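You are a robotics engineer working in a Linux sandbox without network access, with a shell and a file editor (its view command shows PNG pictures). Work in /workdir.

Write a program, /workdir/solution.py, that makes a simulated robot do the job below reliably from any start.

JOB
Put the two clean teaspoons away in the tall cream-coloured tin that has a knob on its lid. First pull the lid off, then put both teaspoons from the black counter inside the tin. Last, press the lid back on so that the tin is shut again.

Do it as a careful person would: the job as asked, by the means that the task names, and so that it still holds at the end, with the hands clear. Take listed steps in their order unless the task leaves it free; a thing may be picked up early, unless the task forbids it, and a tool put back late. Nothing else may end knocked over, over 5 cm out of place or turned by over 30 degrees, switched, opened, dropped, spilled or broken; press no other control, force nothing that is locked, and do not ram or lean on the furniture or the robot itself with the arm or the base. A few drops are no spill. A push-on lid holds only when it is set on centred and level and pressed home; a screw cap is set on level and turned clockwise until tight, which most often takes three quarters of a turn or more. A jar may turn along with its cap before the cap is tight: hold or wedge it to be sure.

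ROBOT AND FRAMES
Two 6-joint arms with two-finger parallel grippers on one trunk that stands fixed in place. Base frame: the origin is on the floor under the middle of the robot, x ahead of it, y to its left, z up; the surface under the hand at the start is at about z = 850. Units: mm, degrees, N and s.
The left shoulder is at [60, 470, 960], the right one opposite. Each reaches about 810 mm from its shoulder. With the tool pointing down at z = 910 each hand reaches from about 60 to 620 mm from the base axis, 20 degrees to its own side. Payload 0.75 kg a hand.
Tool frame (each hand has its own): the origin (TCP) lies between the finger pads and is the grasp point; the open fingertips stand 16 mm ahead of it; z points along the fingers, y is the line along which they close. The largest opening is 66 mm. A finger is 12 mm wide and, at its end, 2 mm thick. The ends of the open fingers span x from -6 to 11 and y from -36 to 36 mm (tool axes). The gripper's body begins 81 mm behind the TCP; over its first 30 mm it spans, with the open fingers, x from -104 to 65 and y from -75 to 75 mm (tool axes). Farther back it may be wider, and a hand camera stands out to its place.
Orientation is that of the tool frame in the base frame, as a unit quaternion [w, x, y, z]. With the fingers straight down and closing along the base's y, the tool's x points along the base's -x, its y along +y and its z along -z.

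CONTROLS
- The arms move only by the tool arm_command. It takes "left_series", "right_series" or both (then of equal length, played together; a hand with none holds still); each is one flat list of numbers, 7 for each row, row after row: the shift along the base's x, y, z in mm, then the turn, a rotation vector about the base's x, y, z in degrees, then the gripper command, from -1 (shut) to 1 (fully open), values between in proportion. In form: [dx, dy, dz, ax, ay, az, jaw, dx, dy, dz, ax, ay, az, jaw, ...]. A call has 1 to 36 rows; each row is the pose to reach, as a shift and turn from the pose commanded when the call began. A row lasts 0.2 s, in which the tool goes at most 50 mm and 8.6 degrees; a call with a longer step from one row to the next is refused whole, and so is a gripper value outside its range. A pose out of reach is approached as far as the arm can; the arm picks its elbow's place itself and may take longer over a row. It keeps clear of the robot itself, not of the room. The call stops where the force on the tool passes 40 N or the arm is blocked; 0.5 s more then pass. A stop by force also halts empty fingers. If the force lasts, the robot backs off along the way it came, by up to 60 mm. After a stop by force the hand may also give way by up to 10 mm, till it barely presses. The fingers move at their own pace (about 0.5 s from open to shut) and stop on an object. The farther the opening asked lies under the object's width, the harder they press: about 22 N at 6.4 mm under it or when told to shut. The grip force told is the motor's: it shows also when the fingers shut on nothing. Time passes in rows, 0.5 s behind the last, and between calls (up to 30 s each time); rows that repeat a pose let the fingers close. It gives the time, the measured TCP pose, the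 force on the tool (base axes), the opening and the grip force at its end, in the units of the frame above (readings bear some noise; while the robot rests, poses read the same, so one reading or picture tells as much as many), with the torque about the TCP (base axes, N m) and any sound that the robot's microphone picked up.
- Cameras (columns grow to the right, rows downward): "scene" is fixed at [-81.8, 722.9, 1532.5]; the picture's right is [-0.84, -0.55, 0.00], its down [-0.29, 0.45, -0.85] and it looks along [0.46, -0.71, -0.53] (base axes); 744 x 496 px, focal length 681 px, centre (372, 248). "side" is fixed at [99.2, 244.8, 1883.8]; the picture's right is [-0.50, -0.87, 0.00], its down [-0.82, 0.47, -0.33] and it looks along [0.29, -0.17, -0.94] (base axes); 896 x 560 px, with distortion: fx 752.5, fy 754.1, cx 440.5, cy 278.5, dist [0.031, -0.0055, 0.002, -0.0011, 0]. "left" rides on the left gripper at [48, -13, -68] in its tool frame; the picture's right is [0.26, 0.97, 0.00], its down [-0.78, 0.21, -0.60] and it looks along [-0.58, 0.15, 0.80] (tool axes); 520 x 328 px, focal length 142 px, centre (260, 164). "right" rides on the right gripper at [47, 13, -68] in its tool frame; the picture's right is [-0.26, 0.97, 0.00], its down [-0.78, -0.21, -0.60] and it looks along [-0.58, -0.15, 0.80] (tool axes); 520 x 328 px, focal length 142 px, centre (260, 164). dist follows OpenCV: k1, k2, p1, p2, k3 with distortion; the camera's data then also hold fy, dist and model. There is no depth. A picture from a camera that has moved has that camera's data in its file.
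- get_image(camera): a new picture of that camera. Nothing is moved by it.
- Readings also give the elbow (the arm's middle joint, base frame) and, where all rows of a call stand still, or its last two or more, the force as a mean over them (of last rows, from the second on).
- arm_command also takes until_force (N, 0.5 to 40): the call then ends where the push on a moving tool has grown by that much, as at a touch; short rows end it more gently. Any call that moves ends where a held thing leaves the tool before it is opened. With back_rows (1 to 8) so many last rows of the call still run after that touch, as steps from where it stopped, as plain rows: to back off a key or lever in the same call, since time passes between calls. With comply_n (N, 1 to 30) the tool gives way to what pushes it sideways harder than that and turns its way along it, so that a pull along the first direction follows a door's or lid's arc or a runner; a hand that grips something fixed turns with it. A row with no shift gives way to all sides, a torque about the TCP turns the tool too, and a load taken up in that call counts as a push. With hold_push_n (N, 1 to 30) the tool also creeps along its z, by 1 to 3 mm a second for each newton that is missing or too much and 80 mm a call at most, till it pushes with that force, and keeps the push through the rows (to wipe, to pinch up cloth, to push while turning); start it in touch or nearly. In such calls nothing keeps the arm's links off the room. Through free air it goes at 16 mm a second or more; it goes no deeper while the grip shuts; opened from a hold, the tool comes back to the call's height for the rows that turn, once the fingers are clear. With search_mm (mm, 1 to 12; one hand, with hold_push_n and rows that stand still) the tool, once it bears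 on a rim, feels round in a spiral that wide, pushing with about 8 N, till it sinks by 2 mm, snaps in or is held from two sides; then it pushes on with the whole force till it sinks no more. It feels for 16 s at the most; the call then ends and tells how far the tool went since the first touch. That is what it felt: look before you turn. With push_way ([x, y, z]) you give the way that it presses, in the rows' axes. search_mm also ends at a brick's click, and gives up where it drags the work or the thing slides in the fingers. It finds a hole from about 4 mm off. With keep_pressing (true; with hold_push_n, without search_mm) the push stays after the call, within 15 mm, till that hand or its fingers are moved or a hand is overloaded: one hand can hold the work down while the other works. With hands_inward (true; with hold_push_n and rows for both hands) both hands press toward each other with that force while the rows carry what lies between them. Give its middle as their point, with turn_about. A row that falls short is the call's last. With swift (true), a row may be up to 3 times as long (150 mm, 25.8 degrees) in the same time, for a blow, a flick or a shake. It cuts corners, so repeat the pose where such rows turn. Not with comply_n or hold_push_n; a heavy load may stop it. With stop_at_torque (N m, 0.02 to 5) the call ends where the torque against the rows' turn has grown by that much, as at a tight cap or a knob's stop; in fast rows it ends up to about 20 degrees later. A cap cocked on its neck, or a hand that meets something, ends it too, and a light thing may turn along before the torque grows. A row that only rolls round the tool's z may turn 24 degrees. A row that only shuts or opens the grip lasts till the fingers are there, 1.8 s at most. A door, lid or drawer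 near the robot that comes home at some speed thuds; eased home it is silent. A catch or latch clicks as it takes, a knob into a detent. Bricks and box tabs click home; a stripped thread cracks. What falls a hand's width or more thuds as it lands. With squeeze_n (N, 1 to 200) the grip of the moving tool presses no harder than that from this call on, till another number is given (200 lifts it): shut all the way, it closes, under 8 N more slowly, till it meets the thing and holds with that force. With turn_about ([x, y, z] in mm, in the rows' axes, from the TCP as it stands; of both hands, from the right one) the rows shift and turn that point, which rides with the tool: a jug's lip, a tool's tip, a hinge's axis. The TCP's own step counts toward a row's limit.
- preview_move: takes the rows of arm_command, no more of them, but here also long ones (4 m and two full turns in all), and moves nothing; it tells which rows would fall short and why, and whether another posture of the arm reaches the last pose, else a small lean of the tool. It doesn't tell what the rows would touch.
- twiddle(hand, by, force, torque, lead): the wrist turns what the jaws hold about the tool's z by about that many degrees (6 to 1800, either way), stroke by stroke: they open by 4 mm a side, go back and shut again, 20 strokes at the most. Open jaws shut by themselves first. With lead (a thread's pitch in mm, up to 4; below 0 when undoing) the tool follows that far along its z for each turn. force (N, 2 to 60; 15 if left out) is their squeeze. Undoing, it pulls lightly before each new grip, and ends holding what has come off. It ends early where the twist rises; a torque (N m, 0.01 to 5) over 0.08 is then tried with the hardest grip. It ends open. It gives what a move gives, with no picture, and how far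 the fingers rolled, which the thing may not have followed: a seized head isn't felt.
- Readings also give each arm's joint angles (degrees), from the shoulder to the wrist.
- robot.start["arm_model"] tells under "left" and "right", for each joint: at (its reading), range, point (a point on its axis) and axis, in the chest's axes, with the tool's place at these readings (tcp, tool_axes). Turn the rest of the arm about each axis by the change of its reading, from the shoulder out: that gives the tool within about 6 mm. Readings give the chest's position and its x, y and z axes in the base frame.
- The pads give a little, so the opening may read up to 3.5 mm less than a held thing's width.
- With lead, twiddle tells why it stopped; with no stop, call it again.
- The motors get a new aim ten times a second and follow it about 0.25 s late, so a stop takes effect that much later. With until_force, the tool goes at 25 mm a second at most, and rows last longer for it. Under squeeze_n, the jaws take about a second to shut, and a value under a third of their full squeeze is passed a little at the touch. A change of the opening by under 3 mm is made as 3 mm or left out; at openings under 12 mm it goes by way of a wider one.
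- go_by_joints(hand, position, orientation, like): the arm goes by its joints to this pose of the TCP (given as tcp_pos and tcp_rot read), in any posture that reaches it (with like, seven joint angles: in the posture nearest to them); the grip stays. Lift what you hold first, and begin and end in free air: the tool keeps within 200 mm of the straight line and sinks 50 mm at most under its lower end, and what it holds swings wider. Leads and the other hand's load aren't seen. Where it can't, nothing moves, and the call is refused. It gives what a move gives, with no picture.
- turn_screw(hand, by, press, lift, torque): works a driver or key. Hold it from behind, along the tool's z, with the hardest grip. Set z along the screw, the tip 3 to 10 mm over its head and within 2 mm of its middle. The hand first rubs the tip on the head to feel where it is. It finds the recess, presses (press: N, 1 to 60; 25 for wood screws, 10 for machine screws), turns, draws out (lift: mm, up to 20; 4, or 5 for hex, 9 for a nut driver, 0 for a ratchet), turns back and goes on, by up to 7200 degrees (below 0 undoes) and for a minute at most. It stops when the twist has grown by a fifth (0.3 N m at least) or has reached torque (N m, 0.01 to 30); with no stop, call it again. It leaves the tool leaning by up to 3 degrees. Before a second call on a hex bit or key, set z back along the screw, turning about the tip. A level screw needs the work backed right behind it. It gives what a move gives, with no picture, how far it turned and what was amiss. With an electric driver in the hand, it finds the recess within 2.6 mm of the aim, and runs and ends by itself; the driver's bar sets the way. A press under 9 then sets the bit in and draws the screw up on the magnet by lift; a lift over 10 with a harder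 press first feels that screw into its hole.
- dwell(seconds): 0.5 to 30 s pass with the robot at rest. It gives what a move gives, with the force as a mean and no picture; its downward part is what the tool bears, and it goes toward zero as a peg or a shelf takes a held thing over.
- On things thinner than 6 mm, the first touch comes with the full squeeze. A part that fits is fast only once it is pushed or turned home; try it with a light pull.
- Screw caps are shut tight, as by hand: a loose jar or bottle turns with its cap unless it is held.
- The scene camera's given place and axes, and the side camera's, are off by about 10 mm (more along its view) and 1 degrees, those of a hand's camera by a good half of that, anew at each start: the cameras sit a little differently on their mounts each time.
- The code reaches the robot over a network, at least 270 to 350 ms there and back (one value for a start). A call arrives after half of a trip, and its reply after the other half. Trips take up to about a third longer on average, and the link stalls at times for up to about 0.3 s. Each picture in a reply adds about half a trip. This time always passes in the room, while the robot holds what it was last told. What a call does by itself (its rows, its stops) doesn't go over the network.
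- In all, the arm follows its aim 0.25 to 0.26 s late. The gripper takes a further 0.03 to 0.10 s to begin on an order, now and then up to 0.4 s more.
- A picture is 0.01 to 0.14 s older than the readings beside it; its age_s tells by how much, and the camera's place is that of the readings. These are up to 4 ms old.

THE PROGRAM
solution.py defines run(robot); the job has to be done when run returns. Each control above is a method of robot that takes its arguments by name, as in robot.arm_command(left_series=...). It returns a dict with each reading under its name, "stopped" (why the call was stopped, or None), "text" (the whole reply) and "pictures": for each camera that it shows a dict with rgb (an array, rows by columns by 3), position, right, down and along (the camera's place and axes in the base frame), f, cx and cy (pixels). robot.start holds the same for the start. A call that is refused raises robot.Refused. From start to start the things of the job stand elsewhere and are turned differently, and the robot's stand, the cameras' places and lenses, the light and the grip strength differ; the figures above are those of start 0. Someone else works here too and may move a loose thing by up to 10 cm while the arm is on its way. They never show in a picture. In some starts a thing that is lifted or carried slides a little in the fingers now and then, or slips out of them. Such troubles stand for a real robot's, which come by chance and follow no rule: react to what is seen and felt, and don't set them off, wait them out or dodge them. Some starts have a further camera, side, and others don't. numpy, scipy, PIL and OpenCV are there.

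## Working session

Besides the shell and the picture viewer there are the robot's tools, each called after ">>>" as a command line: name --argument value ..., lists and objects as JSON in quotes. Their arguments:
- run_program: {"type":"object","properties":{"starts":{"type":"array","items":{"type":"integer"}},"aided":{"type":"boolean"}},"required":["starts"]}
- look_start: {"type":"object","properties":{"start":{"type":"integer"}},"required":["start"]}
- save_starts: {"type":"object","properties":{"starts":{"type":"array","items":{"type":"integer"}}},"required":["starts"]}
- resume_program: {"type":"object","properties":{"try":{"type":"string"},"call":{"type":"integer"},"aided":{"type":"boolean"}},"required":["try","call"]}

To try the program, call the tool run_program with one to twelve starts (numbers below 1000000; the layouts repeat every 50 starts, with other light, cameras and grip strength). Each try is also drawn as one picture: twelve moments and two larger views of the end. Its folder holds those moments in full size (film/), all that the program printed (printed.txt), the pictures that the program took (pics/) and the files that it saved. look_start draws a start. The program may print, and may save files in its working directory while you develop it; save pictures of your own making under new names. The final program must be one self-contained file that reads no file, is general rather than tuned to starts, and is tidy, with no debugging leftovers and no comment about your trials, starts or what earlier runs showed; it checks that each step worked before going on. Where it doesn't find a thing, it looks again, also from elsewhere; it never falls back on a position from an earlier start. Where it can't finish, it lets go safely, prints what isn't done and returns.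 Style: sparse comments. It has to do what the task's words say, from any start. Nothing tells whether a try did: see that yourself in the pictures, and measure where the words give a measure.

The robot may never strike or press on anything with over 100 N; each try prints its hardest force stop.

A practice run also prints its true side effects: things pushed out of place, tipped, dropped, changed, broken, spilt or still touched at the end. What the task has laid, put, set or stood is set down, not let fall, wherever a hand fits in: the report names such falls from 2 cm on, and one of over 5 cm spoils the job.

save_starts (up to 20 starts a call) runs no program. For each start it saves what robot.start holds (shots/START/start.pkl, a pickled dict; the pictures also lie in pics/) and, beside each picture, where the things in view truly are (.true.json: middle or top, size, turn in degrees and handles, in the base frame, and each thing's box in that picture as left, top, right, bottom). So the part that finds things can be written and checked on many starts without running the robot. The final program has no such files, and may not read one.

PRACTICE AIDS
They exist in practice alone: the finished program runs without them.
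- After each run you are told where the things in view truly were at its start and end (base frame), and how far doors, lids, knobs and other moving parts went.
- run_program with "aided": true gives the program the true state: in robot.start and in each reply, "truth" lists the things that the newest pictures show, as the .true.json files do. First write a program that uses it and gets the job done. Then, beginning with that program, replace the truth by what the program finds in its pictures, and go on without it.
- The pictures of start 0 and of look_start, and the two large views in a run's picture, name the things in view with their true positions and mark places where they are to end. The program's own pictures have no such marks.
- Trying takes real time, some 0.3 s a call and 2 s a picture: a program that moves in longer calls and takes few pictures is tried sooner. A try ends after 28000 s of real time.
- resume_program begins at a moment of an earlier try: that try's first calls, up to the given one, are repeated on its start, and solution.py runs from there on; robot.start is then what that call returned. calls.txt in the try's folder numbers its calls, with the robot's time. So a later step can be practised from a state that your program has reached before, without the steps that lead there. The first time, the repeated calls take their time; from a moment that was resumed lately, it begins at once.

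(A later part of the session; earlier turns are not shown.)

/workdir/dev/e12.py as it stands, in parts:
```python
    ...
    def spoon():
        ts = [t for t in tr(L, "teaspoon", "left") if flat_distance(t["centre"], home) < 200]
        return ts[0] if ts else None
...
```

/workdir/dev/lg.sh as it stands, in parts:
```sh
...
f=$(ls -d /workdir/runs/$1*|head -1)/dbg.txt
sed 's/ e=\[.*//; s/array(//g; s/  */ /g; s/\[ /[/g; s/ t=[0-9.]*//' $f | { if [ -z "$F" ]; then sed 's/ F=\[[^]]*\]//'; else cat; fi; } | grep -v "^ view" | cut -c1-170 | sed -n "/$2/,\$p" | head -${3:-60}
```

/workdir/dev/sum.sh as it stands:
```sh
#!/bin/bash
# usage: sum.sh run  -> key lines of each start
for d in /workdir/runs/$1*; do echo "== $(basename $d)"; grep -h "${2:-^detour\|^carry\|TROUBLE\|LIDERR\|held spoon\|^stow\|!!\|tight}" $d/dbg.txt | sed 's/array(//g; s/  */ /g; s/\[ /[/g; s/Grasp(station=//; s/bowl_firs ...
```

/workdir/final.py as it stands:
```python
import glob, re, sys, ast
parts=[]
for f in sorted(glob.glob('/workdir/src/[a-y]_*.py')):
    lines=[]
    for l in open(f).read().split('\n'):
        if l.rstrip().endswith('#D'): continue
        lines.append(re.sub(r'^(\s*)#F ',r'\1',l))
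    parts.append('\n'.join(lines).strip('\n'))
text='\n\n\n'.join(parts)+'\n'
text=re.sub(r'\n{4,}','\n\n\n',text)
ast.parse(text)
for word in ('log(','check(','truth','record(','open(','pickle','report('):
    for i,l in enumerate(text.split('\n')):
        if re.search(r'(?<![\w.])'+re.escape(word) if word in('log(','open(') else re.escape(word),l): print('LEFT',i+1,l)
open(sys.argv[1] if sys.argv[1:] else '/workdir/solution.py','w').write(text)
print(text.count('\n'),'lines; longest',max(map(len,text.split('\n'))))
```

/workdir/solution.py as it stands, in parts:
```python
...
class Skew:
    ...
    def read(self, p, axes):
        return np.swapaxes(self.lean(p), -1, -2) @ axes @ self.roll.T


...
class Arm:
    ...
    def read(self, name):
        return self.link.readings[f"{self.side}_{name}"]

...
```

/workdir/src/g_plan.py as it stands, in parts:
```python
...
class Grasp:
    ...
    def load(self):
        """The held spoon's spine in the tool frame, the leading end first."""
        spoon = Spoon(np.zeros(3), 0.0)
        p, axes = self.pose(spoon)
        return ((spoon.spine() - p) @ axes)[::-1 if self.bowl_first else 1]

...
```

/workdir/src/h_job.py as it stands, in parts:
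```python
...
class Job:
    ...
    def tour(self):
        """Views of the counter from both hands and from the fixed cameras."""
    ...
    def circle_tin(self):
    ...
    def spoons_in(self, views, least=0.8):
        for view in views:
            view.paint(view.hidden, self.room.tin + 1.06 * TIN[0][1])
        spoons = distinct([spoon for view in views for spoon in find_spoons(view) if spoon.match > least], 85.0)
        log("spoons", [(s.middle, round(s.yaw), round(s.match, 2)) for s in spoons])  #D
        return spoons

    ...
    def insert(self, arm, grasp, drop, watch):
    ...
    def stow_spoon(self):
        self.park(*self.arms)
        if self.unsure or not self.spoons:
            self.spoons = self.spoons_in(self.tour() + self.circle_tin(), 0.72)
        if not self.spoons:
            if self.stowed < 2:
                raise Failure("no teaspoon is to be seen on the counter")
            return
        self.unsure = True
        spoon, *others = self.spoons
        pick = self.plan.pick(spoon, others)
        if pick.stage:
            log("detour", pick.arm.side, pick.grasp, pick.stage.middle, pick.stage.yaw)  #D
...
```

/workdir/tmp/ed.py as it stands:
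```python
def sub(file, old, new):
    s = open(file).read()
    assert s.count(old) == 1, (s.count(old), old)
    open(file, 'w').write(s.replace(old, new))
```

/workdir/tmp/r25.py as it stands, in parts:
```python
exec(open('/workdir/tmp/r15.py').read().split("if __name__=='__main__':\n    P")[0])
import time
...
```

View /workdir/runs/043_start287/film.png

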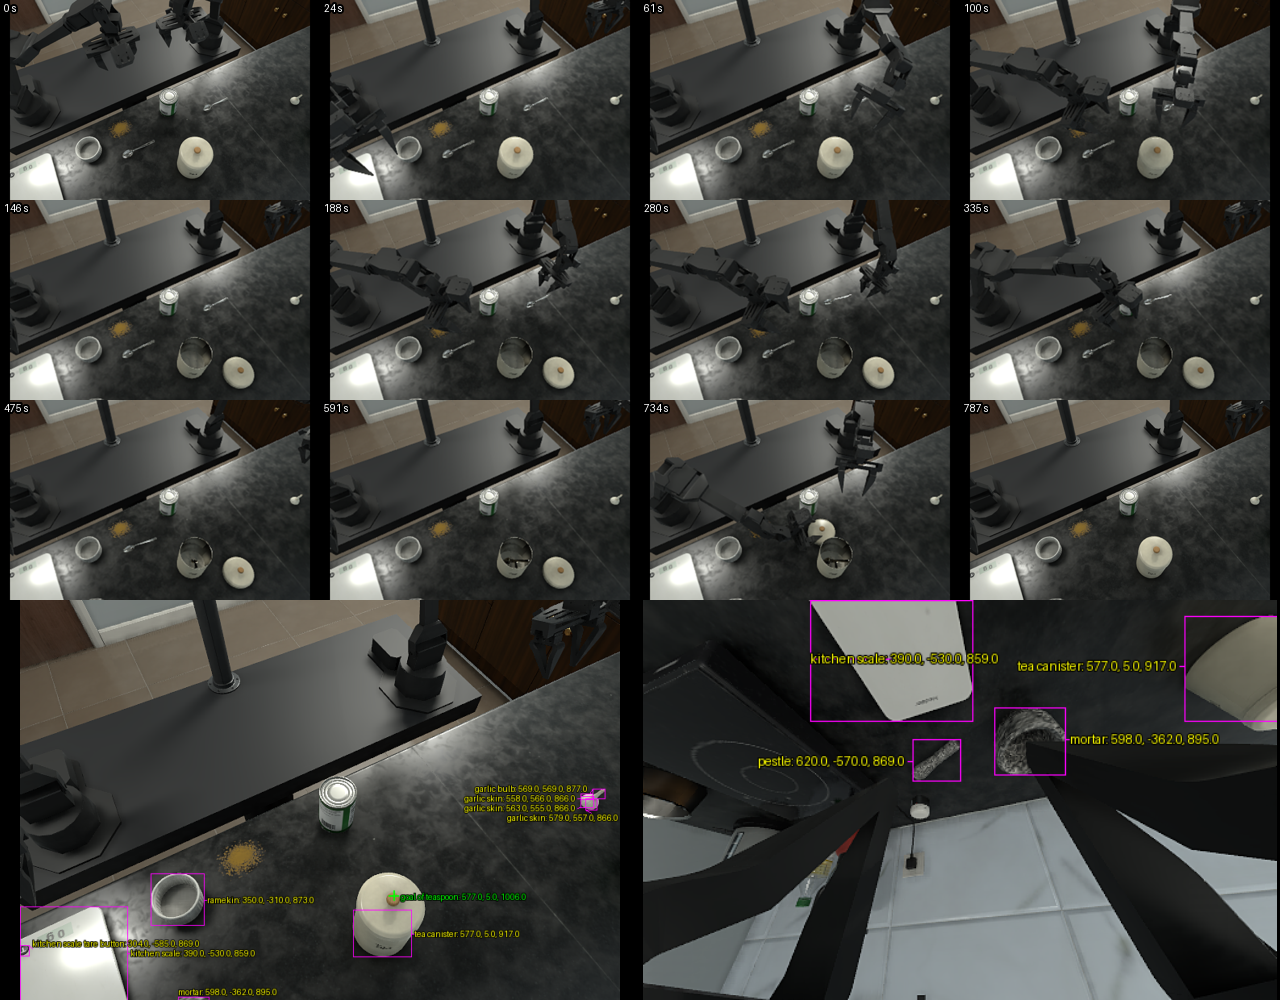

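>>> run_program --starts '[275,325,301,305,309,311,313,317,329,333,343,347]' --aided true

```text
start 275: the program ran to its end; ended at 466 s after 227 calls; force stops 0; side effects: none; picture: runs/044_start275/film.png
truly, at the start (base frame, mm): tea canister middle [570.0, -145.0, 917.0], turned 10.0 degrees; teaspoon middle [460.0, 200.0, 857.0], turned -90.0 degrees; teaspoon middle [480.0, -190.0, 857.0], turned -90.0 degrees; lid middle [570.0, -145.0, 993.0], turned 10.0 degrees; can of tomatoes middle [380.0, 0.0, 905.0], turned -90.0 degrees; ramekin middle [400.0, -360.0, 873.0], turned -90.0 degrees; garlic bulb middle [619.0, 519.0, 877.0], turned -90.0 degrees; garlic skin middle [608.0, 516.0, 866.0], turned -90.0 degrees; garlic skin middle [613.0, 505.0, 866.0], turned -90.0 degrees; garlic skin middle [629.0, 507.0, 866.0], turned -90.0 degrees
truly, at the end (base frame, mm): tea canister middle [569.0, -144.0, 917.0], turned 11.0 degrees; teaspoon middle [563.0, -119.0, 919.0], turned -49.0 degrees; teaspoon middle [569.0, -146.0, 905.0], turned 39.0 degrees; ramekin middle [400.0, -360.0, 873.0], turned -90.0 degrees; kitchen scale middle [440.0, -580.0, 859.0], turned -90.0 degrees; kitchen scale tare button middle [354.0, -635.0, 869.0], slid to -0.0 (shut 0.0, open 2.0); garlic bulb middle [619.0, 519.0, 877.0], turned -90.0 degrees; garlic skin middle [613.0, 505.0, 866.0], turned -90.0 degrees; mortar middle [648.0, -412.0, 895.0], turned -90.0 degrees; garlic skin middle [629.0, 507.0, 866.0], turned -90.0 degrees; lid middle [569.0, -144.0, 993.0], turned -34.0 degrees; pestle middle [670.0, -620.0, 869.0], turned -65.0 degrees
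truly, parts that move: dial turns from 0 (shut) to 355 (open) degrees: 0 at the start, 0 to 0 on the way, 0 at the end; kitchen scale tare button slides from 0 (shut) to 2 (open) mm: -0 at the start, -0 to -0 on the way, -0 at the end
  trouble: stow_spoon 88 a teaspoon is not where it was

start 325: the program ran to its end; ended at 357 s after 187 calls; force stops 0; side effects: none; picture: runs/044_start325/film.png
truly, at the start (base frame, mm): tea canister middle [570.0, -145.0, 917.0], turned 10.0 degrees; teaspoon middle [460.0, 200.0, 857.0], turned -90.0 degrees; teaspoon middle [480.0, -190.0, 857.0], turned -90.0 degrees; can of tomatoes middle [380.0, 0.0, 905.0], turned -90.0 degrees; lid middle [570.0, -145.0, 993.0], turned 10.0 degrees; ramekin middle [400.0, -360.0, 873.0], turned -90.0 degrees
truly, at the end (base frame, mm): tea canister middle [570.0, -146.0, 917.0], turned 10.0 degrees; teaspoon middle [556.0, -127.0, 919.0], turned -32.0 degrees; teaspoon middle [569.0, -146.0, 905.0], turned 35.0 degrees; ramekin middle [400.0, -360.0, 873.0], turned -90.0 degrees; kitchen scale middle [440.0, -580.0, 859.0], turned -90.0 degrees; kitchen scale tare button middle [354.0, -635.0, 869.0], slid to -0.0 (shut 0.0, open 2.0); garlic bulb middle [619.0, 519.0, 877.0], turned -90.0 degrees; garlic skin middle [608.0, 517.0, 866.0], turned -90.0 degrees; garlic skin middle [613.0, 506.0, 866.0], turned -90.0 degrees; mortar middle [648.0, -412.0, 895.0], turned -90.0 degrees; garlic skin middle [628.0, 507.0, 866.0], turned -90.0 degrees; garlic skin middle [629.0, 524.0, 866.0], turned -90.0 degrees; lid middle [570.0, -146.0, 993.0], turned 11.0 degrees; pestle middle [670.0, -620.0, 869.0], turned -65.0 degrees
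truly, parts that move: kitchen scale tare button slides from 0 (shut) to 2 (open) mm: -0 at the start, -0 to -0 on the way, -0 at the end

start 301: the program ran to its end; ended at 430 s after 228 calls; force stops 0; side effects: none; picture: runs/044_start301/film.png
truly, at the start (base frame, mm): tea canister middle [569.0, -12.0, 917.0], turned 75.0 degrees; teaspoon middle [410.0, 150.0, 857.0], turned -90.0 degrees; teaspoon middle [430.0, -240.0, 857.0], turned -90.0 degrees; can of tomatoes middle [330.0, -50.0, 905.0], turned -90.0 degrees; lid middle [569.0, -12.0, 993.0], turned 75.0 degrees; ramekin middle [350.0, -410.0, 873.0], turned -90.0 degrees
truly, at the end (base frame, mm): tea canister middle [568.0, -13.0, 917.0], turned 76.0 degrees; teaspoon middle [569.0, -12.0, 906.0], turned 126.0 degrees; teaspoon middle [583.0, -8.0, 917.0], turned -136.0 degrees; ramekin middle [350.0, -410.0, 873.0], turned -90.0 degrees; garlic bulb middle [569.0, 469.0, 877.0], turned -90.0 degrees; mortar middle [598.0, -462.0, 895.0], turned -90.0 degrees; garlic skin middle [558.0, 466.0, 866.0], turned -90.0 degrees; kitchen scale middle [390.0, -630.0, 859.0], turned -90.0 degrees; garlic skin middle [563.0, 455.0, 866.0], turned -90.0 degrees; garlic skin middle [565.0, 476.0, 866.0], turned -90.0 degrees; garlic skin middle [579.0, 457.0, 866.0], turned -90.0 degrees; garlic skin middle [579.0, 474.0, 866.0], turned -90.0 degrees; kitchen scale tare button middle [304.0, -685.0, 869.0], slid to -0.0 (shut 0.0, open 2.0); pestle middle [620.0, -670.0, 869.0], turned -65.0 degrees
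truly, parts that move: kitchen scale tare button slides from 0 (shut) to 2 (open) mm: -0 at the start, -0 to -0 on the way, -0 at the end; dial turns from 0 (shut) to 355 (open) degrees: 0 at the start, 0 to 0 on the way, 0 at the end
  trouble: stow_spoon 86 a teaspoon is not where it was

start 305: the program ran to its end; ended at 339 s after 187 calls; force stops 0; side effects: none; picture: runs/044_start305/film.png
truly, at the start (base frame, mm): tea canister middle [616.0, 98.0, 917.0], turned -171.0 degrees; teaspoon middle [410.0, 250.0, 857.0], turned -90.0 degrees; teaspoon middle [430.0, -140.0, 857.0], turned -90.0 degrees; can of tomatoes middle [330.0, 50.0, 905.0], turned -90.0 degrees; kitchen scale tare button middle [304.0, -585.0, 869.0], slid to -0.0 (shut 0.0, open 2.0); kitchen scale middle [390.0, -530.0, 859.0], turned -90.0 degrees; ramekin middle [350.0, -310.0, 873.0], turned -90.0 degrees; lid middle [616.0, 98.0, 993.0], turned -171.0 degrees; mortar middle [598.0, -362.0, 895.0], turned -90.0 degrees; pestle middle [620.0, -570.0, 869.0], turned -65.0 degrees
truly, at the end (base frame, mm): tea canister middle [616.0, 97.0, 917.0], turned -169.0 degrees; teaspoon middle [628.0, 96.0, 915.0], turned 135.0 degrees; teaspoon middle [602.0, 91.0, 910.0], turned 112.0 degrees; kitchen scale middle [390.0, -530.0, 859.0], turned -90.0 degrees; kitchen scale tare button middle [304.0, -585.0, 869.0], slid to -0.0 (shut 0.0, open 2.0); ramekin middle [350.0, -310.0, 873.0], turned -90.0 degrees; garlic bulb middle [569.0, 569.0, 877.0], turned -90.0 degrees; garlic skin middle [558.0, 567.0, 866.0], turned -90.0 degrees; garlic skin middle [563.0, 556.0, 866.0], turned -90.0 degrees; mortar middle [598.0, -362.0, 895.0], turned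 -90.0 degrees; garlic skin middle [565.0, 576.0, 866.0], turned -90.0 degrees; garlic skin middle [578.0, 557.0, 866.0], turned -90.0 degrees; pestle middle [620.0, -570.0, 869.0], turned -65.0 degrees
truly, parts that move: kitchen scale tare button slides from 0 (shut) to 2 (open) mm: -0 at the start, -0 to -0 on the way, -0 at the end

start 309: the program ran to its end; ended at 385 s after 197 calls; force stops 0; side effects: none; picture: runs/044_start309/film.png
truly, at the start (base frame, mm): tea canister middle [594.0, 109.0, 917.0], turned 13.0 degrees; teaspoon middle [460.0, 200.0, 857.0], turned -90.0 degrees; teaspoon middle [480.0, -190.0, 857.0], turned -90.0 degrees; can of tomatoes middle [380.0, 0.0, 905.0], turned -90.0 degrees; ramekin middle [400.0, -360.0, 873.0], turned -90.0 degrees; kitchen scale tare button middle [354.0, -635.0, 869.0], slid to -0.0 (shut 0.0, open 2.0); kitchen scale middle [440.0, -580.0, 859.0], turned -90.0 degrees; lid middle [594.0, 109.0, 993.0], turned 13.0 degrees; mortar middle [648.0, -412.0, 895.0], turned -90.0 degrees
truly, at the end (base frame, mm): tea canister middle [593.0, 111.0, 917.0], turned 16.0 degrees; teaspoon middle [604.0, 110.0, 914.0], turned 146.0 degrees; teaspoon middle [595.0, 100.0, 908.0], turned -173.0 degrees; ramekin middle [400.0, -360.0, 873.0], turned -90.0 degrees; kitchen scale middle [440.0, -580.0, 859.0], turned -90.0 degrees; kitchen scale tare button middle [354.0, -635.0, 869.0], slid to -0.0 (shut 0.0, open 2.0); garlic skin middle [608.0, 517.0, 866.0], turned -90.0 degrees; garlic skin middle [613.0, 506.0, 866.0], turned -90.0 degrees; mortar middle [648.0, -412.0, 895.0], turned -90.0 degrees; garlic skin middle [628.0, 507.0, 866.0], turned -90.0 degrees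; pestle middle [670.0, -620.0, 869.0], turned -65.0 degrees; lid middle [593.0, 111.0, 993.0], turned 13.0 degrees
truly, parts that move: kitchen scale tare button slides from 0 (shut) to 2 (open) mm: -0 at the start, -0 to -0 on the way, -0 at the end

start 311: the program ran to its end; ended at 370 s after 191 calls; force stops 0; side effects: none; picture: runs/044_start311/film.png
truly, at the start (base frame, mm): tea canister middle [585.0, -50.0, 917.0], turned -168.0 degrees; teaspoon middle [410.0, 150.0, 857.0], turned -90.0 degrees; teaspoon middle [430.0, -240.0, 857.0], turned -90.0 degrees; can of tomatoes middle [330.0, -50.0, 905.0], turned -90.0 degrees; lid middle [585.0, -50.0, 993.0], turned -168.0 degrees; ramekin middle [350.0, -410.0, 873.0], turned -90.0 degrees
truly, at the end (base frame, mm): tea canister middle [583.0, -51.0, 917.0], turned -167.0 degrees; teaspoon middle [582.0, -41.0, 911.0], turned -54.0 degrees; teaspoon middle [591.0, -41.0, 915.0], turned -147.0 degrees; ramekin middle [350.0, -410.0, 873.0], turned -90.0 degrees; garlic skin middle [558.0, 467.0, 866.0], turned -90.0 degrees; mortar middle [598.0, -462.0, 895.0], turned -90.0 degrees; kitchen scale middle [390.0, -630.0, 859.0], turned -90.0 degrees; garlic skin middle [563.0, 456.0, 866.0], turned -90.0 degrees; kitchen scale tare button middle [304.0, -685.0, 869.0], slid to -0.0 (shut 0.0, open 2.0); pestle middle [620.0, -670.0, 869.0], turned -65.0 degrees
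truly, parts that move: kitchen scale tare button slides from 0 (shut) to 2 (open) mm: -0 at the start, -0 to -0 on the way, -0 at the end

start 313: the program ran to its end; ended at 355 s after 191 calls; force stops 0; side effects: none; picture: runs/044_start313/film.png
truly, at the start (base frame, mm): tea canister middle [629.0, 118.0, 917.0], turned -82.0 degrees; teaspoon middle [460.0, 200.0, 857.0], turned -90.0 degrees; teaspoon middle [480.0, -190.0, 857.0], turned -90.0 degrees; can of tomatoes middle [380.0, 0.0, 905.0], turned -90.0 degrees; lid middle [629.0, 118.0, 993.0], turned -82.0 degrees; ramekin middle [400.0, -360.0, 873.0], turned -90.0 degrees
truly, at the end (base frame, mm): tea canister middle [630.0, 118.0, 917.0], turned -81.0 degrees; teaspoon middle [644.0, 111.0, 917.0], turned 151.0 degrees; teaspoon middle [629.0, 118.0, 906.0], turned 101.0 degrees; ramekin middle [400.0, -360.0, 873.0], turned -90.0 degrees; kitchen scale middle [440.0, -580.0, 859.0], turned -90.0 degrees; kitchen scale tare button middle [354.0, -635.0, 869.0], slid to -0.0 (shut 0.0, open 2.0); garlic bulb middle [619.0, 519.0, 877.0], turned -90.0 degrees; garlic skin middle [608.0, 517.0, 866.0], turned -90.0 degrees; garlic skin middle [613.0, 506.0, 866.0], turned -90.0 degrees; mortar middle [648.0, -412.0, 895.0], turned -90.0 degrees; garlic skin middle [628.0, 507.0, 866.0], turned -90.0 degrees; pestle middle [670.0, -620.0, 869.0], turned -65.0 degrees
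truly, parts that move: kitchen scale tare button slides from 0 (shut) to 2 (open) mm: -0 at the start, -0 to -0 on the way, -0 at the end

start 317: the program ran to its end; ended at 377 s after 192 calls; force stops 0; side effects: none; picture: runs/044_start317/film.png
truly, at the start (base frame, mm): tea canister middle [645.0, 152.0, 917.0], turned -150.0 degrees; teaspoon middle [460.0, 250.0, 857.0], turned -90.0 degrees; teaspoon middle [480.0, -140.0, 857.0], turned -90.0 degrees; can of tomatoes middle [380.0, 50.0, 905.0], turned -90.0 degrees; kitchen scale tare button middle [354.0, -585.0, 869.0], slid to -0.0 (shut 0.0, open 2.0); kitchen scale middle [440.0, -530.0, 859.0], turned -90.0 degrees; ramekin middle [400.0, -310.0, 873.0], turned -90.0 degrees; lid middle [645.0, 152.0, 993.0], turned -150.0 degrees; mortar middle [648.0, -362.0, 895.0], turned -90.0 degrees
truly, at the end (base frame, mm): tea canister middle [578.0, 151.0, 917.0], turned -153.0 degrees; teaspoon middle [587.0, 143.0, 915.0], turned 142.0 degrees; teaspoon middle [579.0, 128.0, 918.0], turned 57.0 degrees; kitchen scale middle [440.0, -530.0, 859.0], turned -90.0 degrees; kitchen scale tare button middle [354.0, -585.0, 869.0], slid to -0.0 (shut 0.0, open 2.0); ramekin middle [400.0, -310.0, 873.0], turned -90.0 degrees; garlic bulb middle [619.0, 569.0, 877.0], turned -90.0 degrees; garlic skin middle [608.0, 567.0, 866.0], turned -90.0 degrees; garlic skin middle [613.0, 556.0, 866.0], turned -90.0 degrees; mortar middle [648.0, -362.0, 895.0], turned -90.0 degrees; garlic skin middle [628.0, 557.0, 866.0], turned -90.0 degrees; garlic skin middle [629.0, 574.0, 866.0], turned -90.0 degrees; lid middle [578.0, 151.0, 993.0], turned -154.0 degrees; pestle middle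 [670.0, -570.0, 869.0], turned -65.0 degrees
truly, parts that move: kitchen scale tare button slides from 0 (shut) to 2 (open) mm: -0 at the start, -0 to -0 on the way, -0 at the end

start 329: the program ran to its end; ended at 448 s after 242 calls; force stops 0; side effects: none; picture: runs/044_start329/film.png
truly, at the start (base frame, mm): tea canister middle [620.0, -77.0, 917.0], turned 80.0 degrees; teaspoon middle [410.0, 150.0, 857.0], turned -90.0 degrees; teaspoon middle [430.0, -240.0, 857.0], turned -90.0 degrees; can of tomatoes middle [330.0, -50.0, 905.0], turned -90.0 degrees; ramekin middle [350.0, -410.0, 873.0], turned -90.0 degrees; garlic bulb middle [569.0, 469.0, 877.0], turned -90.0 degrees; lid middle [620.0, -77.0, 993.0], turned 80.0 degrees; garlic skin middle [558.0, 466.0, 866.0], turned -90.0 degrees; garlic skin middle [563.0, 455.0, 866.0], turned -90.0 degrees; garlic skin middle [579.0, 457.0, 866.0], turned -90.0 degrees
truly, at the end (base frame, mm): tea canister middle [619.0, -77.0, 917.0], turned 77.0 degrees; teaspoon middle [622.0, -79.0, 906.0], turned -125.0 degrees; ramekin middle [350.0, -410.0, 873.0], turned -90.0 degrees; garlic bulb middle [569.0, 469.0, 877.0], turned -90.0 degrees; kitchen scale middle [390.0, -630.0, 859.0], turned -90.0 degrees; mortar middle [598.0, -462.0, 895.0], turned -90.0 degrees; garlic skin middle [558.0, 466.0, 866.0], turned -90.0 degrees; garlic skin middle [563.0, 455.0, 866.0], turned -90.0 degrees; garlic skin middle [565.0, 476.0, 866.0], turned -90.0 degrees; garlic skin middle [579.0, 457.0, 866.0], turned -90.0 degrees; kitchen scale tare button middle [304.0, -685.0, 869.0], slid to -0.0 (shut 0.0, open 2.0); pestle middle [620.0, -670.0, 869.0], turned -65.0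 degrees
truly, parts that move: kitchen scale tare button slides from 0 (shut) to 2 (open) mm: -0 at the start, -0 to -0 on the way, -0 at the end; dial turns from 0 (shut) to 355 (open) degrees: 0 at the start, 0 to 0 on the way, 0 at the end
  trouble: close_tin 168 something slipped out of the right hand

start 333: the program ran to its end; ended at 703 s after 332 calls; force stops 1, the hardest at 40 N; side effects: none; picture: runs/044_start333/film.png
truly, at the start (base frame, mm): tea canister middle [657.0, -155.0, 917.0], turned 98.0 degrees; teaspoon middle [510.0, 150.0, 857.0], turned -90.0 degrees; teaspoon middle [530.0, -240.0, 857.0], turned -90.0 degrees; can of tomatoes middle [430.0, -50.0, 905.0], turned -90.0 degrees; ramekin middle [450.0, -410.0, 873.0], turned -90.0 degrees; lid middle [657.0, -155.0, 993.0], turned 98.0 degrees
truly, at the end (base frame, mm): tea canister middle [657.0, -156.0, 917.0], turned 97.0 degrees; teaspoon middle [665.0, -161.0, 913.0], turned 152.0 degrees; teaspoon middle [657.0, -158.0, 906.0], turned 36.0 degrees; ramekin middle [450.0, -410.0, 873.0], turned -90.0 degrees; kitchen scale middle [490.0, -630.0, 859.0], turned -90.0 degrees; kitchen scale tare button middle [404.0, -685.0, 869.0], slid to -0.0 (shut 0.0, open 2.0); garlic bulb middle [669.0, 469.0, 877.0], turned -90.0 degrees; garlic skin middle [658.0, 466.0, 866.0], turned -90.0 degrees; garlic skin middle [663.0, 455.0, 866.0], turned -90.0 degrees; mortar middle [698.0, -462.0, 895.0], turned -90.0 degrees; garlic skin middle [679.0, 457.0, 866.0], turned -90.0 degrees; lid middle [657.0, -156.0, 993.0], turned 100.0 degrees
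truly, parts that move: kitchen scale tare button slides from 0 (shut) to 2 (open) mm: -0 at the start, -0 to -0 on the way, -0 at the end
  trouble: stow_spoon 94 something slipped out of the left hand
  trouble: stow_spoon 143 something slipped out of the right hand
  trouble: stow_spoon 192 something slipped out of the left hand

start 343: the program ran to its end; ended at 349 s after 192 calls; force stops 0; side effects: none; picture: runs/044_start343/film.png
truly, at the start (base frame, mm): tea canister middle [574.0, -95.0, 917.0], turned -8.0 degrees; teaspoon middle [460.0, 200.0, 857.0], turned -90.0 degrees; teaspoon middle [480.0, -190.0, 857.0], turned -90.0 degrees; can of tomatoes middle [380.0, 0.0, 905.0], turned -90.0 degrees; lid middle [574.0, -95.0, 993.0], turned -8.0 degrees; ramekin middle [400.0, -360.0, 873.0], turned -90.0 degrees; garlic bulb middle [619.0, 519.0, 877.0], turned -90.0 degrees; garlic skin middle [608.0, 517.0, 866.0], turned -90.0 degrees; garlic skin middle [613.0, 506.0, 866.0], turned -90.0 degrees; garlic skin middle [615.0, 526.0, 866.0], turned -90.0 degrees; garlic skin middle [628.0, 507.0, 866.0], turned -90.0 degrees
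truly, at the end (base frame, mm): tea canister middle [573.0, -98.0, 917.0], turned -6.0 degrees; teaspoon middle [568.0, -81.0, 916.0], turned -50.0 degrees; teaspoon middle [572.0, -99.0, 906.0], turned 38.0 degrees; ramekin middle [400.0, -360.0, 873.0], turned -90.0 degrees; kitchen scale middle [440.0, -580.0, 859.0], turned -90.0 degrees; kitchen scale tare button middle [354.0, -635.0, 869.0], slid to -0.0 (shut 0.0, open 2.0); garlic bulb middle [619.0, 519.0, 877.0], turned -90.0 degrees; garlic skin middle [608.0, 517.0, 866.0], turned -90.0 degrees; garlic skin middle [613.0, 506.0, 866.0], turned -90.0 degrees; garlic skin middle [615.0, 526.0, 866.0], turned -90.0 degrees; mortar middle [648.0, -412.0, 895.0], turned -90.0 degrees; garlic skin middle [628.0, 507.0, 866.0], turned -90.0 degrees; pestle middle [670.0, -620.0, 869.0], turned -65.0 degrees; lid middle [573.0, -98.0, 993.0], turned -9.0 degrees
truly, parts that move: kitchen scale tare button slides from 0 (shut) to 2 (open) mm: -0 at the start, -0 to -0 on the way, -0 at the end

start 347: the program ran to its end; ended at 341 s after 184 calls; force stops 0; side effects: none; picture: runs/044_start347/film.png
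truly, at the start (base frame, mm): tea canister middle [569.0, 126.0, 917.0], turned 3.0 degrees; teaspoon middle [410.0, 250.0, 857.0], turned -90.0 degrees; teaspoon middle [430.0, -140.0, 857.0], turned -90.0 degrees; kitchen scale tare button middle [304.0, -585.0, 869.0], slid to -0.0 (shut 0.0, open 2.0); can of tomatoes middle [330.0, 50.0, 905.0], turned -90.0 degrees; kitchen scale middle [390.0, -530.0, 859.0], turned -90.0 degrees; ramekin middle [350.0, -310.0, 873.0], turned -90.0 degrees; lid middle [569.0, 126.0, 993.0], turned 3.0 degrees; mortar middle [598.0, -362.0, 895.0], turned -90.0 degrees; pestle middle [620.0, -570.0, 869.0], turned -65.0 degrees
truly, at the end (base frame, mm): tea canister middle [571.0, 128.0, 917.0], turned 4.0 degrees; teaspoon middle [566.0, 122.0, 906.0], turned 142.0 degrees; teaspoon middle [563.0, 134.0, 905.0], turned 42.0 degrees; kitchen scale middle [390.0, -530.0, 859.0], turned -90.0 degrees; kitchen scale tare button middle [304.0, -585.0, 869.0], slid to -0.0 (shut 0.0, open 2.0); ramekin middle [350.0, -310.0, 873.0], turned -90.0 degrees; garlic bulb middle [569.0, 569.0, 877.0], turned -90.0 degrees; mortar middle [598.0, -362.0, 895.0], turned -90.0 degrees; garlic skin middle [558.0, 567.0, 866.0], turned -90.0 degrees; garlic skin middle [563.0, 556.0, 866.0], turned -90.0 degrees; garlic skin middle [578.0, 557.0, 866.0], turned -90.0 degrees; pestle middle [620.0, -570.0, 869.0], turned -65.0 degrees; lid middle [571.0, 128.0, 993.0], turned 5.0 degrees
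truly, parts that move: kitchen scale tare button slides from 0 (shut) to 2 (open) mm: -0 at the start, -0 to -0 on the way, -0 at the end
```

```bash
cd /workdir; for s in 329 317 333; do dev/sum.sh 044_start$s '^relay\|^detour\|^carry\|TROUBLE\|LIDERR\|!!\|tight\|held spoon\|^stow\|^spoons'; done; f(){ sed 's/ e=\[.*//; s/array(//g; s/  */ /g; s/\[ /[/g; s/ t=[0-9.]*//' | cut -c1-150; }; grep "= tea\|drift\|^skew" runs/044_start317/dbg.txt | f | head -12; grep -B6 -A4 "force" runs/044_start333/dbg.txt | f; ls runs/044_start329 | grep -v pkl
```

```text
== 044_start329
spoons [([411.7, 155.5, 850. ]), 270, 1.0), ([431.8, -234.5, 850. ]), 271, 1.0)]
carry right [656. -248. 850.] 54 -15 32.5
 !! pop 
stow left 45, True, 36) 42.7
 =  tilt 73 tip [1.7 2.1 14.5] ('relerr', [4.5, -4.4, -7.1]), 111)
 =  tilt 72 tip [19. -19.1 -67.3] ('relerr', [6.8, -5.1, -6.1]), 107)
spoons []
stow right 45, True, 12) 38.1
 =  tilt 72 tip [1.5 -1.5 16.7] ('relerr', [-1.8, 4.2, -5.2]), 77)
 =  tilt 72 tip [-15.6 -14.9 -76.7] ('relerr', [-3.9, 7. , -4.7]), 77)
spoons []
carry right [662. -261.2 850. ] 54 -30 16.5
 !!  stopped in row 4 (right hand): the held thing left the tool; the commanded pose is now the measured one
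TROUBLE close_tin something slipped out of the right hand
carry right [676.3 -263.3 850. ] 54 -30 14.6
 = LIDERR  2.2 0.2 0.4 tilt 12
 !! snap 
== 044_start317
spoons [([459.3, 253.5, 850. ]), 271, 1.0), ([476.8, -138. , 850. ]), 272, 1.0)]
carry left [632. 352. 850.] 51 -15 29.5
 !! pop 
stow left 45, True, 24) 32.2
 =  tilt 65 tip [-3.7 2.8 19.4] ('relerr', [1.7, -2. , -3.5]), 68)
 =  tilt 65 tip [-18.7 11.6 -88.3] ('relerr', [2.9, -0.6, -1.5]), 68)
spoons []
stow right 45, True, 0) 93.3
 tight route -1.9 [45.0, 14.0, 38.0, 99.0, 95.0, 51.0, 18.0, 79.0, 80.0]
 =  tilt 73 tip [1.7 -2.8 12. ] ('relerr', [-5.1, 15.2, 0.3]), 107)
 =  tilt 73 tip [-0.3 -3. -56.9] ('relerr', [-5.4, 15.6, -0.2]), 107)
spoons []
carry left [632.4 351.4 850. ] 48 -15 2.2
 = LIDERR  1.6 1.2 -0.6 tilt 13
 !! snap 
== 044_start333
spoons [([506.7, 151.5, 850. ]), 270, 1.0), ([526.7, -241. , 850. ]), 271, 1.0)]
carry right [656. -320. 850.] 51 -30 91.6
 !! pop 
stow left 38, True, 36) 141.8
 !!  stopped in row 5 (left hand): the held thing left the tool; the commanded pose is now the measured one
TROUBLE stow_spoon something slipped out of the left hand
spoons [([546.7, -211. , 850. ]), 271, 1.0), ([527.8, 160.5, 850. ]), 270, 1.0), ([405. , 6.7, 850. ]), 266, 0.7)]
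stow right 87, False, 24) 78.7
 !!  stopped in row 4 (right hand): the held thing left the tool; the commanded pose is now the measured one
TROUBLE stow_spoon something slipped out of the right hand
spoons [([509.7, 153. , 850. ]), 270, 1.0), ([512. , -206.8, 850. ]), 264, 1.0)]
stow left 38, True, 36) 150.6
 !!  stopped in row 4 (left hand): the held thing left the tool; the commanded pose is now the measured one
TROUBLE stow_spoon something slipped out of the left hand
spoons [([498.3, 192.3, 850. ]), 260, 1.0), ([524. , -199.3, 850. ]), 264, 1.0)]
stow left 38, True, 36) 154.1
 =  tilt 44 tip [4.4 6.1 15.9] ('relerr', [-0.7, -12.9, 8.2]), 134)
 =  tilt 44 tip [13.7 -8.6 -31.6] ('relerr', [-0.5, -13.8, 7.8]), 134)
 !!  stopped in row 3 (left hand): the force on the tool passed its limit at 40 N 
spoons []
stow right 87, False, 12) 67.7
 =  tilt 73 tip [3.6 -2.6 17.5] ('relerr', [3. , 0.4, -7.2]), 71)
 =  tilt 72 tip [-23.2 -18.2 -71.6] ('relerr', [4.3, -0.2, -6.6]), 70)
spoons []
carry right [655.2 -317.5 850. ] 51 -30 32.5
 tight route -8.0 [78.0, 58.0, 35.0, 99.0, 78.0, 20.0, 31.0, 67.0, 99.0]
 = LIDERR  1.0 1.2 0.3 tilt 14
 !! snap 
skew left [2.9 -0.1 -0.8]
skew right [4.3 -1.2 -0.3]
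 = tea [646.4 157.7 986.6] [1.3 -0.6] 0.95 191 ('err', [1.4, 5.7, 2.1]), 0)
 = tea [639.9 156.3 978.5] [1.6 -0. ] 0.97 156 ('err', [-5.1, 4.3, -6. ]), 0)
 = tea [646.2 157. 986.4] [1.4 -0.7] 0.95 182 ('err', [1.2, 5. , 1.9]), 0)
 drift [1.2 1.2 0. ] 1.0 0.9878048780487805 82
 = tea [580.5 156.1 986.4] [-1.2 0.1] 0.91 66 ('err', [2.5, 4.1, 1.9]), 0)
 = tea [579.5 158. 984.6] [0.8 -0.6] 1.0 132 ('err', [1.5, 6. , 0.1]), 0)
 = tea [575.2 152.2 980.1] [1.4 0. ] 0.95 124 ('err', [-2.8, 0.2, -4.4]), 0)
 drift [0.8 1.6 0. ] 1.0 1.0 70
 = tea [580.9 157.1 985.3] [0.8 -0.5] 1.0 146 ('err', [2.9, 5.1, 0.8]), 0)
 = tea [574.1 155.4 978.9] [1.4 0.2] 0.91 127 ('err', [-3.9, 3.4, -5.6]), 0)
 drift [6.6 3.4 0.1] 1.0 1.0 56
[244] l move p=[606.5 -77.1 1069.9] err=[0. -0.1 -1.9] tilt=102.0 F=[-22.2, 24.0, 1.5] w=6.7
 = held spoon [628.2 -107.6 1049.7] tilt 44 tip [4.4 6.1 15.9] ('relerr', [-0.7, -12.9, 8.2]), 134)
[246] l move p=[615.6 -92.1 1022.6] err=[-1. -0.9 -1.2] tilt=101.8 F=[-18.0, 24.2, 5.6] w=6.7
 = held spoon [637.4 -122.5 1002.3] tilt 44 tip [13.7 -8.6 -31.6] ('relerr', [-0.5, -13.8, 7.8]), 134)
[248] l grip p=[615. -92.7 1023.4] err=None tilt=102.0 F=[-15.9, 21.3, 7.2] w=21.6
 !! None stopped in row 3 (left hand): the force on the tool passed its limit at 40 N (the readings are from after the stop); the commanded pose is no
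[250] l sync p=[613. -87.7 1021.7] err=[1.9 -1.7 -29.5] tilt=100.5 F=[-4.7, 4.8, -1.9] w=21.6
[251] l move p=[607.6 -77.8 1065.5] err=[1.1 -0.8 -6.3] tilt=101.4 F=[16.9, -18.4, -7.7] w=21.6
[252] l grip p=[608.1 -76.4 1066.8] err=None tilt=101.6 F=[24.0, -27.9, -6.0] w=66.0
[253] l travel p=[534.8 -11.1 1072.3] err=[-0.9 -0.1 -2.6] tilt=51.7 F=[21.4, -21.4, 4.6] w=66.0
calls.txt
dbg.txt
film
film.png
lag.txt
pics
printed.txt
solution.py
```

View /workdir/runs/044_start329/film.png

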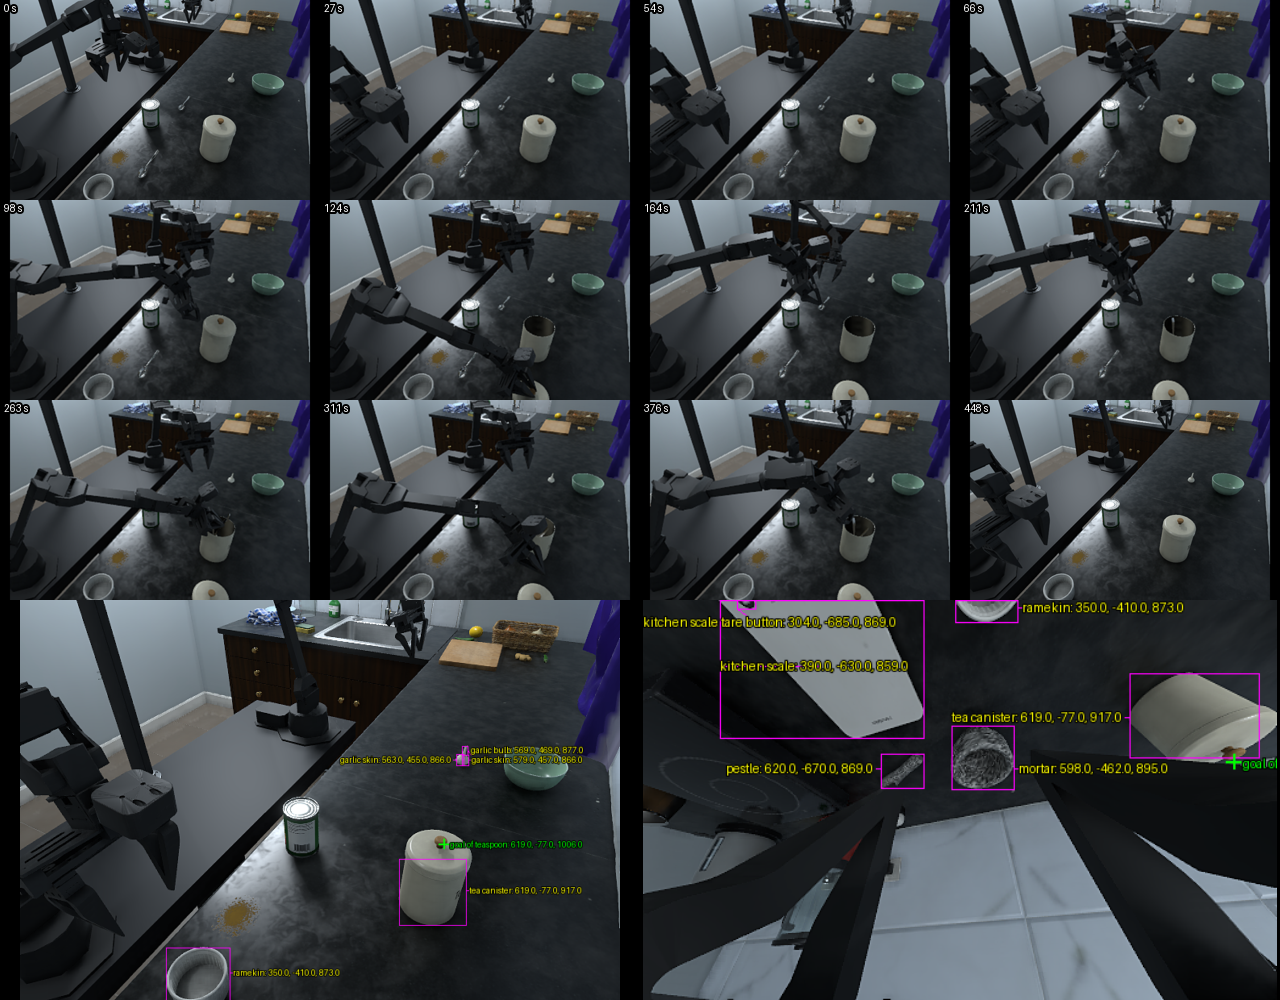

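```bash
cd /workdir; python3 - <<'E'
import pickle,glob,re
for f in sorted(glob.glob('/workdir/runs/044_start329/v*.pkl'))[-14:]:
    r=pickle.load(open(f,'rb'))[2]
    print(f[-16:],[(t['name'][:8],[round(x) for x in t['centre']]) for t in r.get('truth') or [] if t['name'] in('teaspoon','lid')])
import collections
c=collections.Counter()
for d in sorted(glob.glob('/workdir/runs/03[6-9]*')+glob.glob('/workdir/runs/04*')):
    for l in open(d+'/dbg.txt'):
        if l.startswith('spoons'):
            m=re.findall(r'array\(\[([^\]]*)\]\), -?\d+, ([\d.]+)\)',l)
            for p,x in m:
                c[round(float(x),1)]+=1
                if float(x)<0.9: print(d[14:],p,x,len(m))
print(sorted(c.items()))
E
```

```text
9/v064_right.pkl [('teaspoon', [609, -62, 916]), ('teaspoon', [622, -78, 906]), ('lid', [680, -269, 872])]
29/v065_left.pkl [('teaspoon', [609, -62, 916]), ('teaspoon', [622, -78, 906])]
29/v066_left.pkl [('teaspoon', [609, -62, 916]), ('teaspoon', [622, -78, 906])]
9/v067_right.pkl [('teaspoon', [609, -62, 916]), ('teaspoon', [622, -78, 906]), ('lid', [680, -269, 872])]
9/v068_right.pkl [('teaspoon', [609, -62, 916]), ('teaspoon', [622, -78, 906]), ('lid', [680, -269, 872])]
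9/v069_right.pkl [('teaspoon', [609, -62, 916]), ('teaspoon', [622, -78, 906]), ('lid', [680, -269, 872])]
9/v070_right.pkl [('teaspoon', [609, -62, 916]), ('teaspoon', [622, -78, 906]), ('lid', [680, -269, 872])]
9/v071_right.pkl [('teaspoon', [609, -62, 916]), ('teaspoon', [622, -78, 906]), ('lid', [681, -267, 872])]
9/v072_right.pkl [('teaspoon', [609, -62, 916]), ('teaspoon', [622, -78, 906]), ('lid', [617, -75, 1037])]
29/v073_left.pkl [('teaspoon', [609, -62, 916]), ('teaspoon', [622, -78, 906]), ('lid', [617, -75, 1037])]
9/v074_right.pkl [('teaspoon', [609, -62, 916]), ('teaspoon', [622, -78, 906]), ('lid', [617, -75, 1037])]
29/v075_left.pkl [('teaspoon', [609, -62, 916]), ('teaspoon', [622, -78, 906]), ('lid', [617, -74, 1037])]
29/v076_left.pkl [('teaspoon', [609, -62, 916]), ('teaspoon', [622, -78, 906]), ('lid', [606, -62, 1022])]
9/v077_right.pkl [('teaspoon', [610, -63, 916]), ('teaspoon', [622, -79, 906]), ('lid', [619, -77, 993])]
038_start130  440. , -231.3,  850.  0.85 1
040_start223  344.5, -108.8,  850.  0.8 1
044_start333 405. ,   6.7, 850.  0.72 3
[(0.7, 1), (0.8, 2), (0.9, 5), (1.0, 184)]
```

```bash
cd /workdir; python3 - <<'E'
import sys; sys.path.insert(0,'/workdir/tmp')
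from ed import sub
sub('/workdir/src/h_job.py','''            self.spoons = self.spoons_in(self.tour() + self.circle_tin(), 0.72)
''','''            found = self.spoons_in(self.tour() + self.circle_tin(), 0.72)
            self.spoons = [spoon for k, spoon in enumerate(found) if self.stowed + k < 2 or spoon.match > 0.8]
''')
E
python3 final.py; python3 -m pyflakes solution.py 2>&1 | head; python3 - <<'E'
import ast,re,collections
s=open('/workdir/solution.py').read(); t=ast.parse(s)
words=collections.Counter(re.findall(r'[A-Za-z_]\w*',s))
names=set()
for n in ast.walk(t):
    if isinstance(n,(ast.FunctionDef,ast.ClassDef)): names.add(n.name)
    elif isinstance(n,ast.Name) and isinstance(n.ctx,ast.Store): names.add(n.id)
    elif isinstance(n,ast.Attribute) and isinstance(n.ctx,ast.Store): names.add(n.attr)
    elif isinstance(n,ast.arg): names.add(n.arg)
print('once:',[n for n in names if words[n]<2])
for f in ast.walk(t):
    if isinstance(f,ast.FunctionDef):
        st={n.id for n in ast.walk(f) if isinstance(n,ast.Name) and isinstance(n.ctx,ast.Store)}|{a.arg for a in f.args.args}
        ld={n.id for n in ast.walk(f) if isinstance(n,ast.Name) and isinstance(n.ctx,ast.Load)}
        if st-ld-{'_','self','cls'}: print(f.name,st-ld)
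for i,l in enumerate(s.split('\n')):
    if len(l)>120: print(i+1,len(l),l.strip()[:110])
E
grep -n "#" solution.py | cut -c1-170; grep -n "options" solution.py
```

```text
1798 lines; longest 129
python3.13: No module named pyflakes
once: ['run']
168 127 self.lag = np.array([[0.15, 2.35, 0.8, 0.2, 0.35, 0.2], [-0.15, 0.2, 0.0, -0.2, -0.15, -0.2]])  # falling, ris
275 125 """Follows planned postures. A stretched arm's friction can pass for a force, so it goes on while it gains gro
511 122 keep = (inner != outer) & (colours != "dark") & wide & view.shows(uv + 2 * normals) & view.shows(uv - 2 * norm
557 124 weights = ramp(strength, 0.1, 0.4) / (1 + ((offsets - jacobian @ change) / spread) ** 2) / (4 * spread ** 2)
577 122 return view.maps["cream"][surface].mean() > 0.6 and np.median(grain[surface]) < 0.03 and not self.lacks_knob(v
640 121 local = np.stack([cls.POINTS - cls.NORMALS * np.minimum(cls.ROOM, gap)[:, None], cls.POINTS + cls.NORMALS * ga
651 121 return np.minimum(plain[:, cls.BOWL].mean(1) + 0.22 * close, plain[:, ~cls.BOWL].mean(1)) * (shown.mean(1) > 0
899 125 grain = ndimage.median_filter(np.abs(cv2.GaussianBlur(level, (0, 0), 0.7) - cv2.GaussianBlur(level, (0, 0), 2.
913 125 self.space = np.maximum(self.space, self.CELL * ndimage.distance_transform_edt(np.pad(empty[..., 0], 1))[1:-1,
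972 122 p = [self.station - SPOON_LENGTH / 2, 0.0, 0.0] - at_height(axes @ (FINGERTIP - [0.1 * self.lean, 0.0, 0.0]), 
1067 123 return np.minimum(rod_gap(points, elbow, wrist) - 55, rod_gap(points, wrist, other.p - 50 * other.axes[:, 2]) 
1094 129 return np.clip(q + rise * np.array([0, -0.1, 0, 0, 0.1, 0]), Chain.LOWEST - Chain.RESERVE, Chain.HIGHEST + Cha
1101 122 lengths = np.append(0, np.cumsum(np.abs(np.diff(corners, axis=0) / [1, 1, 1.4, 1.8, 1.8, 1.8]).max(1) + 1e-6))
1146 121 gap = np.minimum(self.room.clutter_gap(points), post_gap(points, self.room.tin, TIN_RADIUS, RIM)).min((0, 2))
1236 123 gap = self.room.tin_gap(placed(np.vstack([finger_points(grasp.release), load]), ends[1], axes), hollow=True).m
1685 126 guesses = [Spoon(spoon.middle + shift * heading(spoon.yaw + 90), spoon.yaw) for shift in (0, -8, 8, -16, 16, -
19:KNOB_RISE = 39.0  # middle of the knob over the lid's lower edge
20:LID_SHUT = RIM - 14.0  # height of that edge on the shut tin
94:    RESERVE = np.array([5.0, 2.0, 14.0, 7.0, 4.0, 7.0])  # beyond what plans may use, for corrections
95:    EASY_BEND = 44.0  # with a straighter elbow the joints' friction reads as a large force
152:        self.lid_sound = None  # the lid pops as it comes off and snaps as it goes home
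168:        self.lag = np.array([[0.15, 2.35, 0.8, 0.2, 0.35, 0.2], [-0.15, 0.2, 0.0, -0.2, -0.15, -0.2]])  # falling, rising angle
170:        self.load = NOTHING  # points of what the hand holds, in the tool frame
359:        self.name, self.tool = None, None  # the camera, and the pose of the hand that carries it
453:# Shapes are lists of coloured convex parts, later ones in front. A tin's origin is the middle of its rim.
703:# Convex blocks of the hand behind its fingers, in the tool frame.
883:        self.space = np.zeros(self.cells.shape[:2])  # radius of bare counter that one view showed about each place
886:        self.lid = None  # its lower edge's middle, while it is not in a hand
998:GRASPS.append(Grasp(38, True, 36))  # reaches farthest, but has little to pinch
1054:    TILTS, SWINGS = range(36, 61, 3), range(-45, 46, 15)  # of the fingers on the knob
1058:        self.misses = []  # grasps that have failed, and where
1365:        self.spoons, self.unsure = [], False  # those on the counter, and whether they have to be sought afresh
1378:    # Getting about
1424:    # Finding things
1541:    # The lid
1589:            if self.link.lid_sound != "pop":  # the tin has come up with its lid
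1615:        # A twist under pressure lets a spoon that stands upright slide down.
1681:    # The spoons
214:    def send(self, poses, **options):
227:            reply = self.link.call("arm_command", **{f"{self.side}_series": np.ravel(series).tolist()}, **options)
318:    def grip(self, opening, **options):
320:        self.send([self.command] * 2, **options)
```

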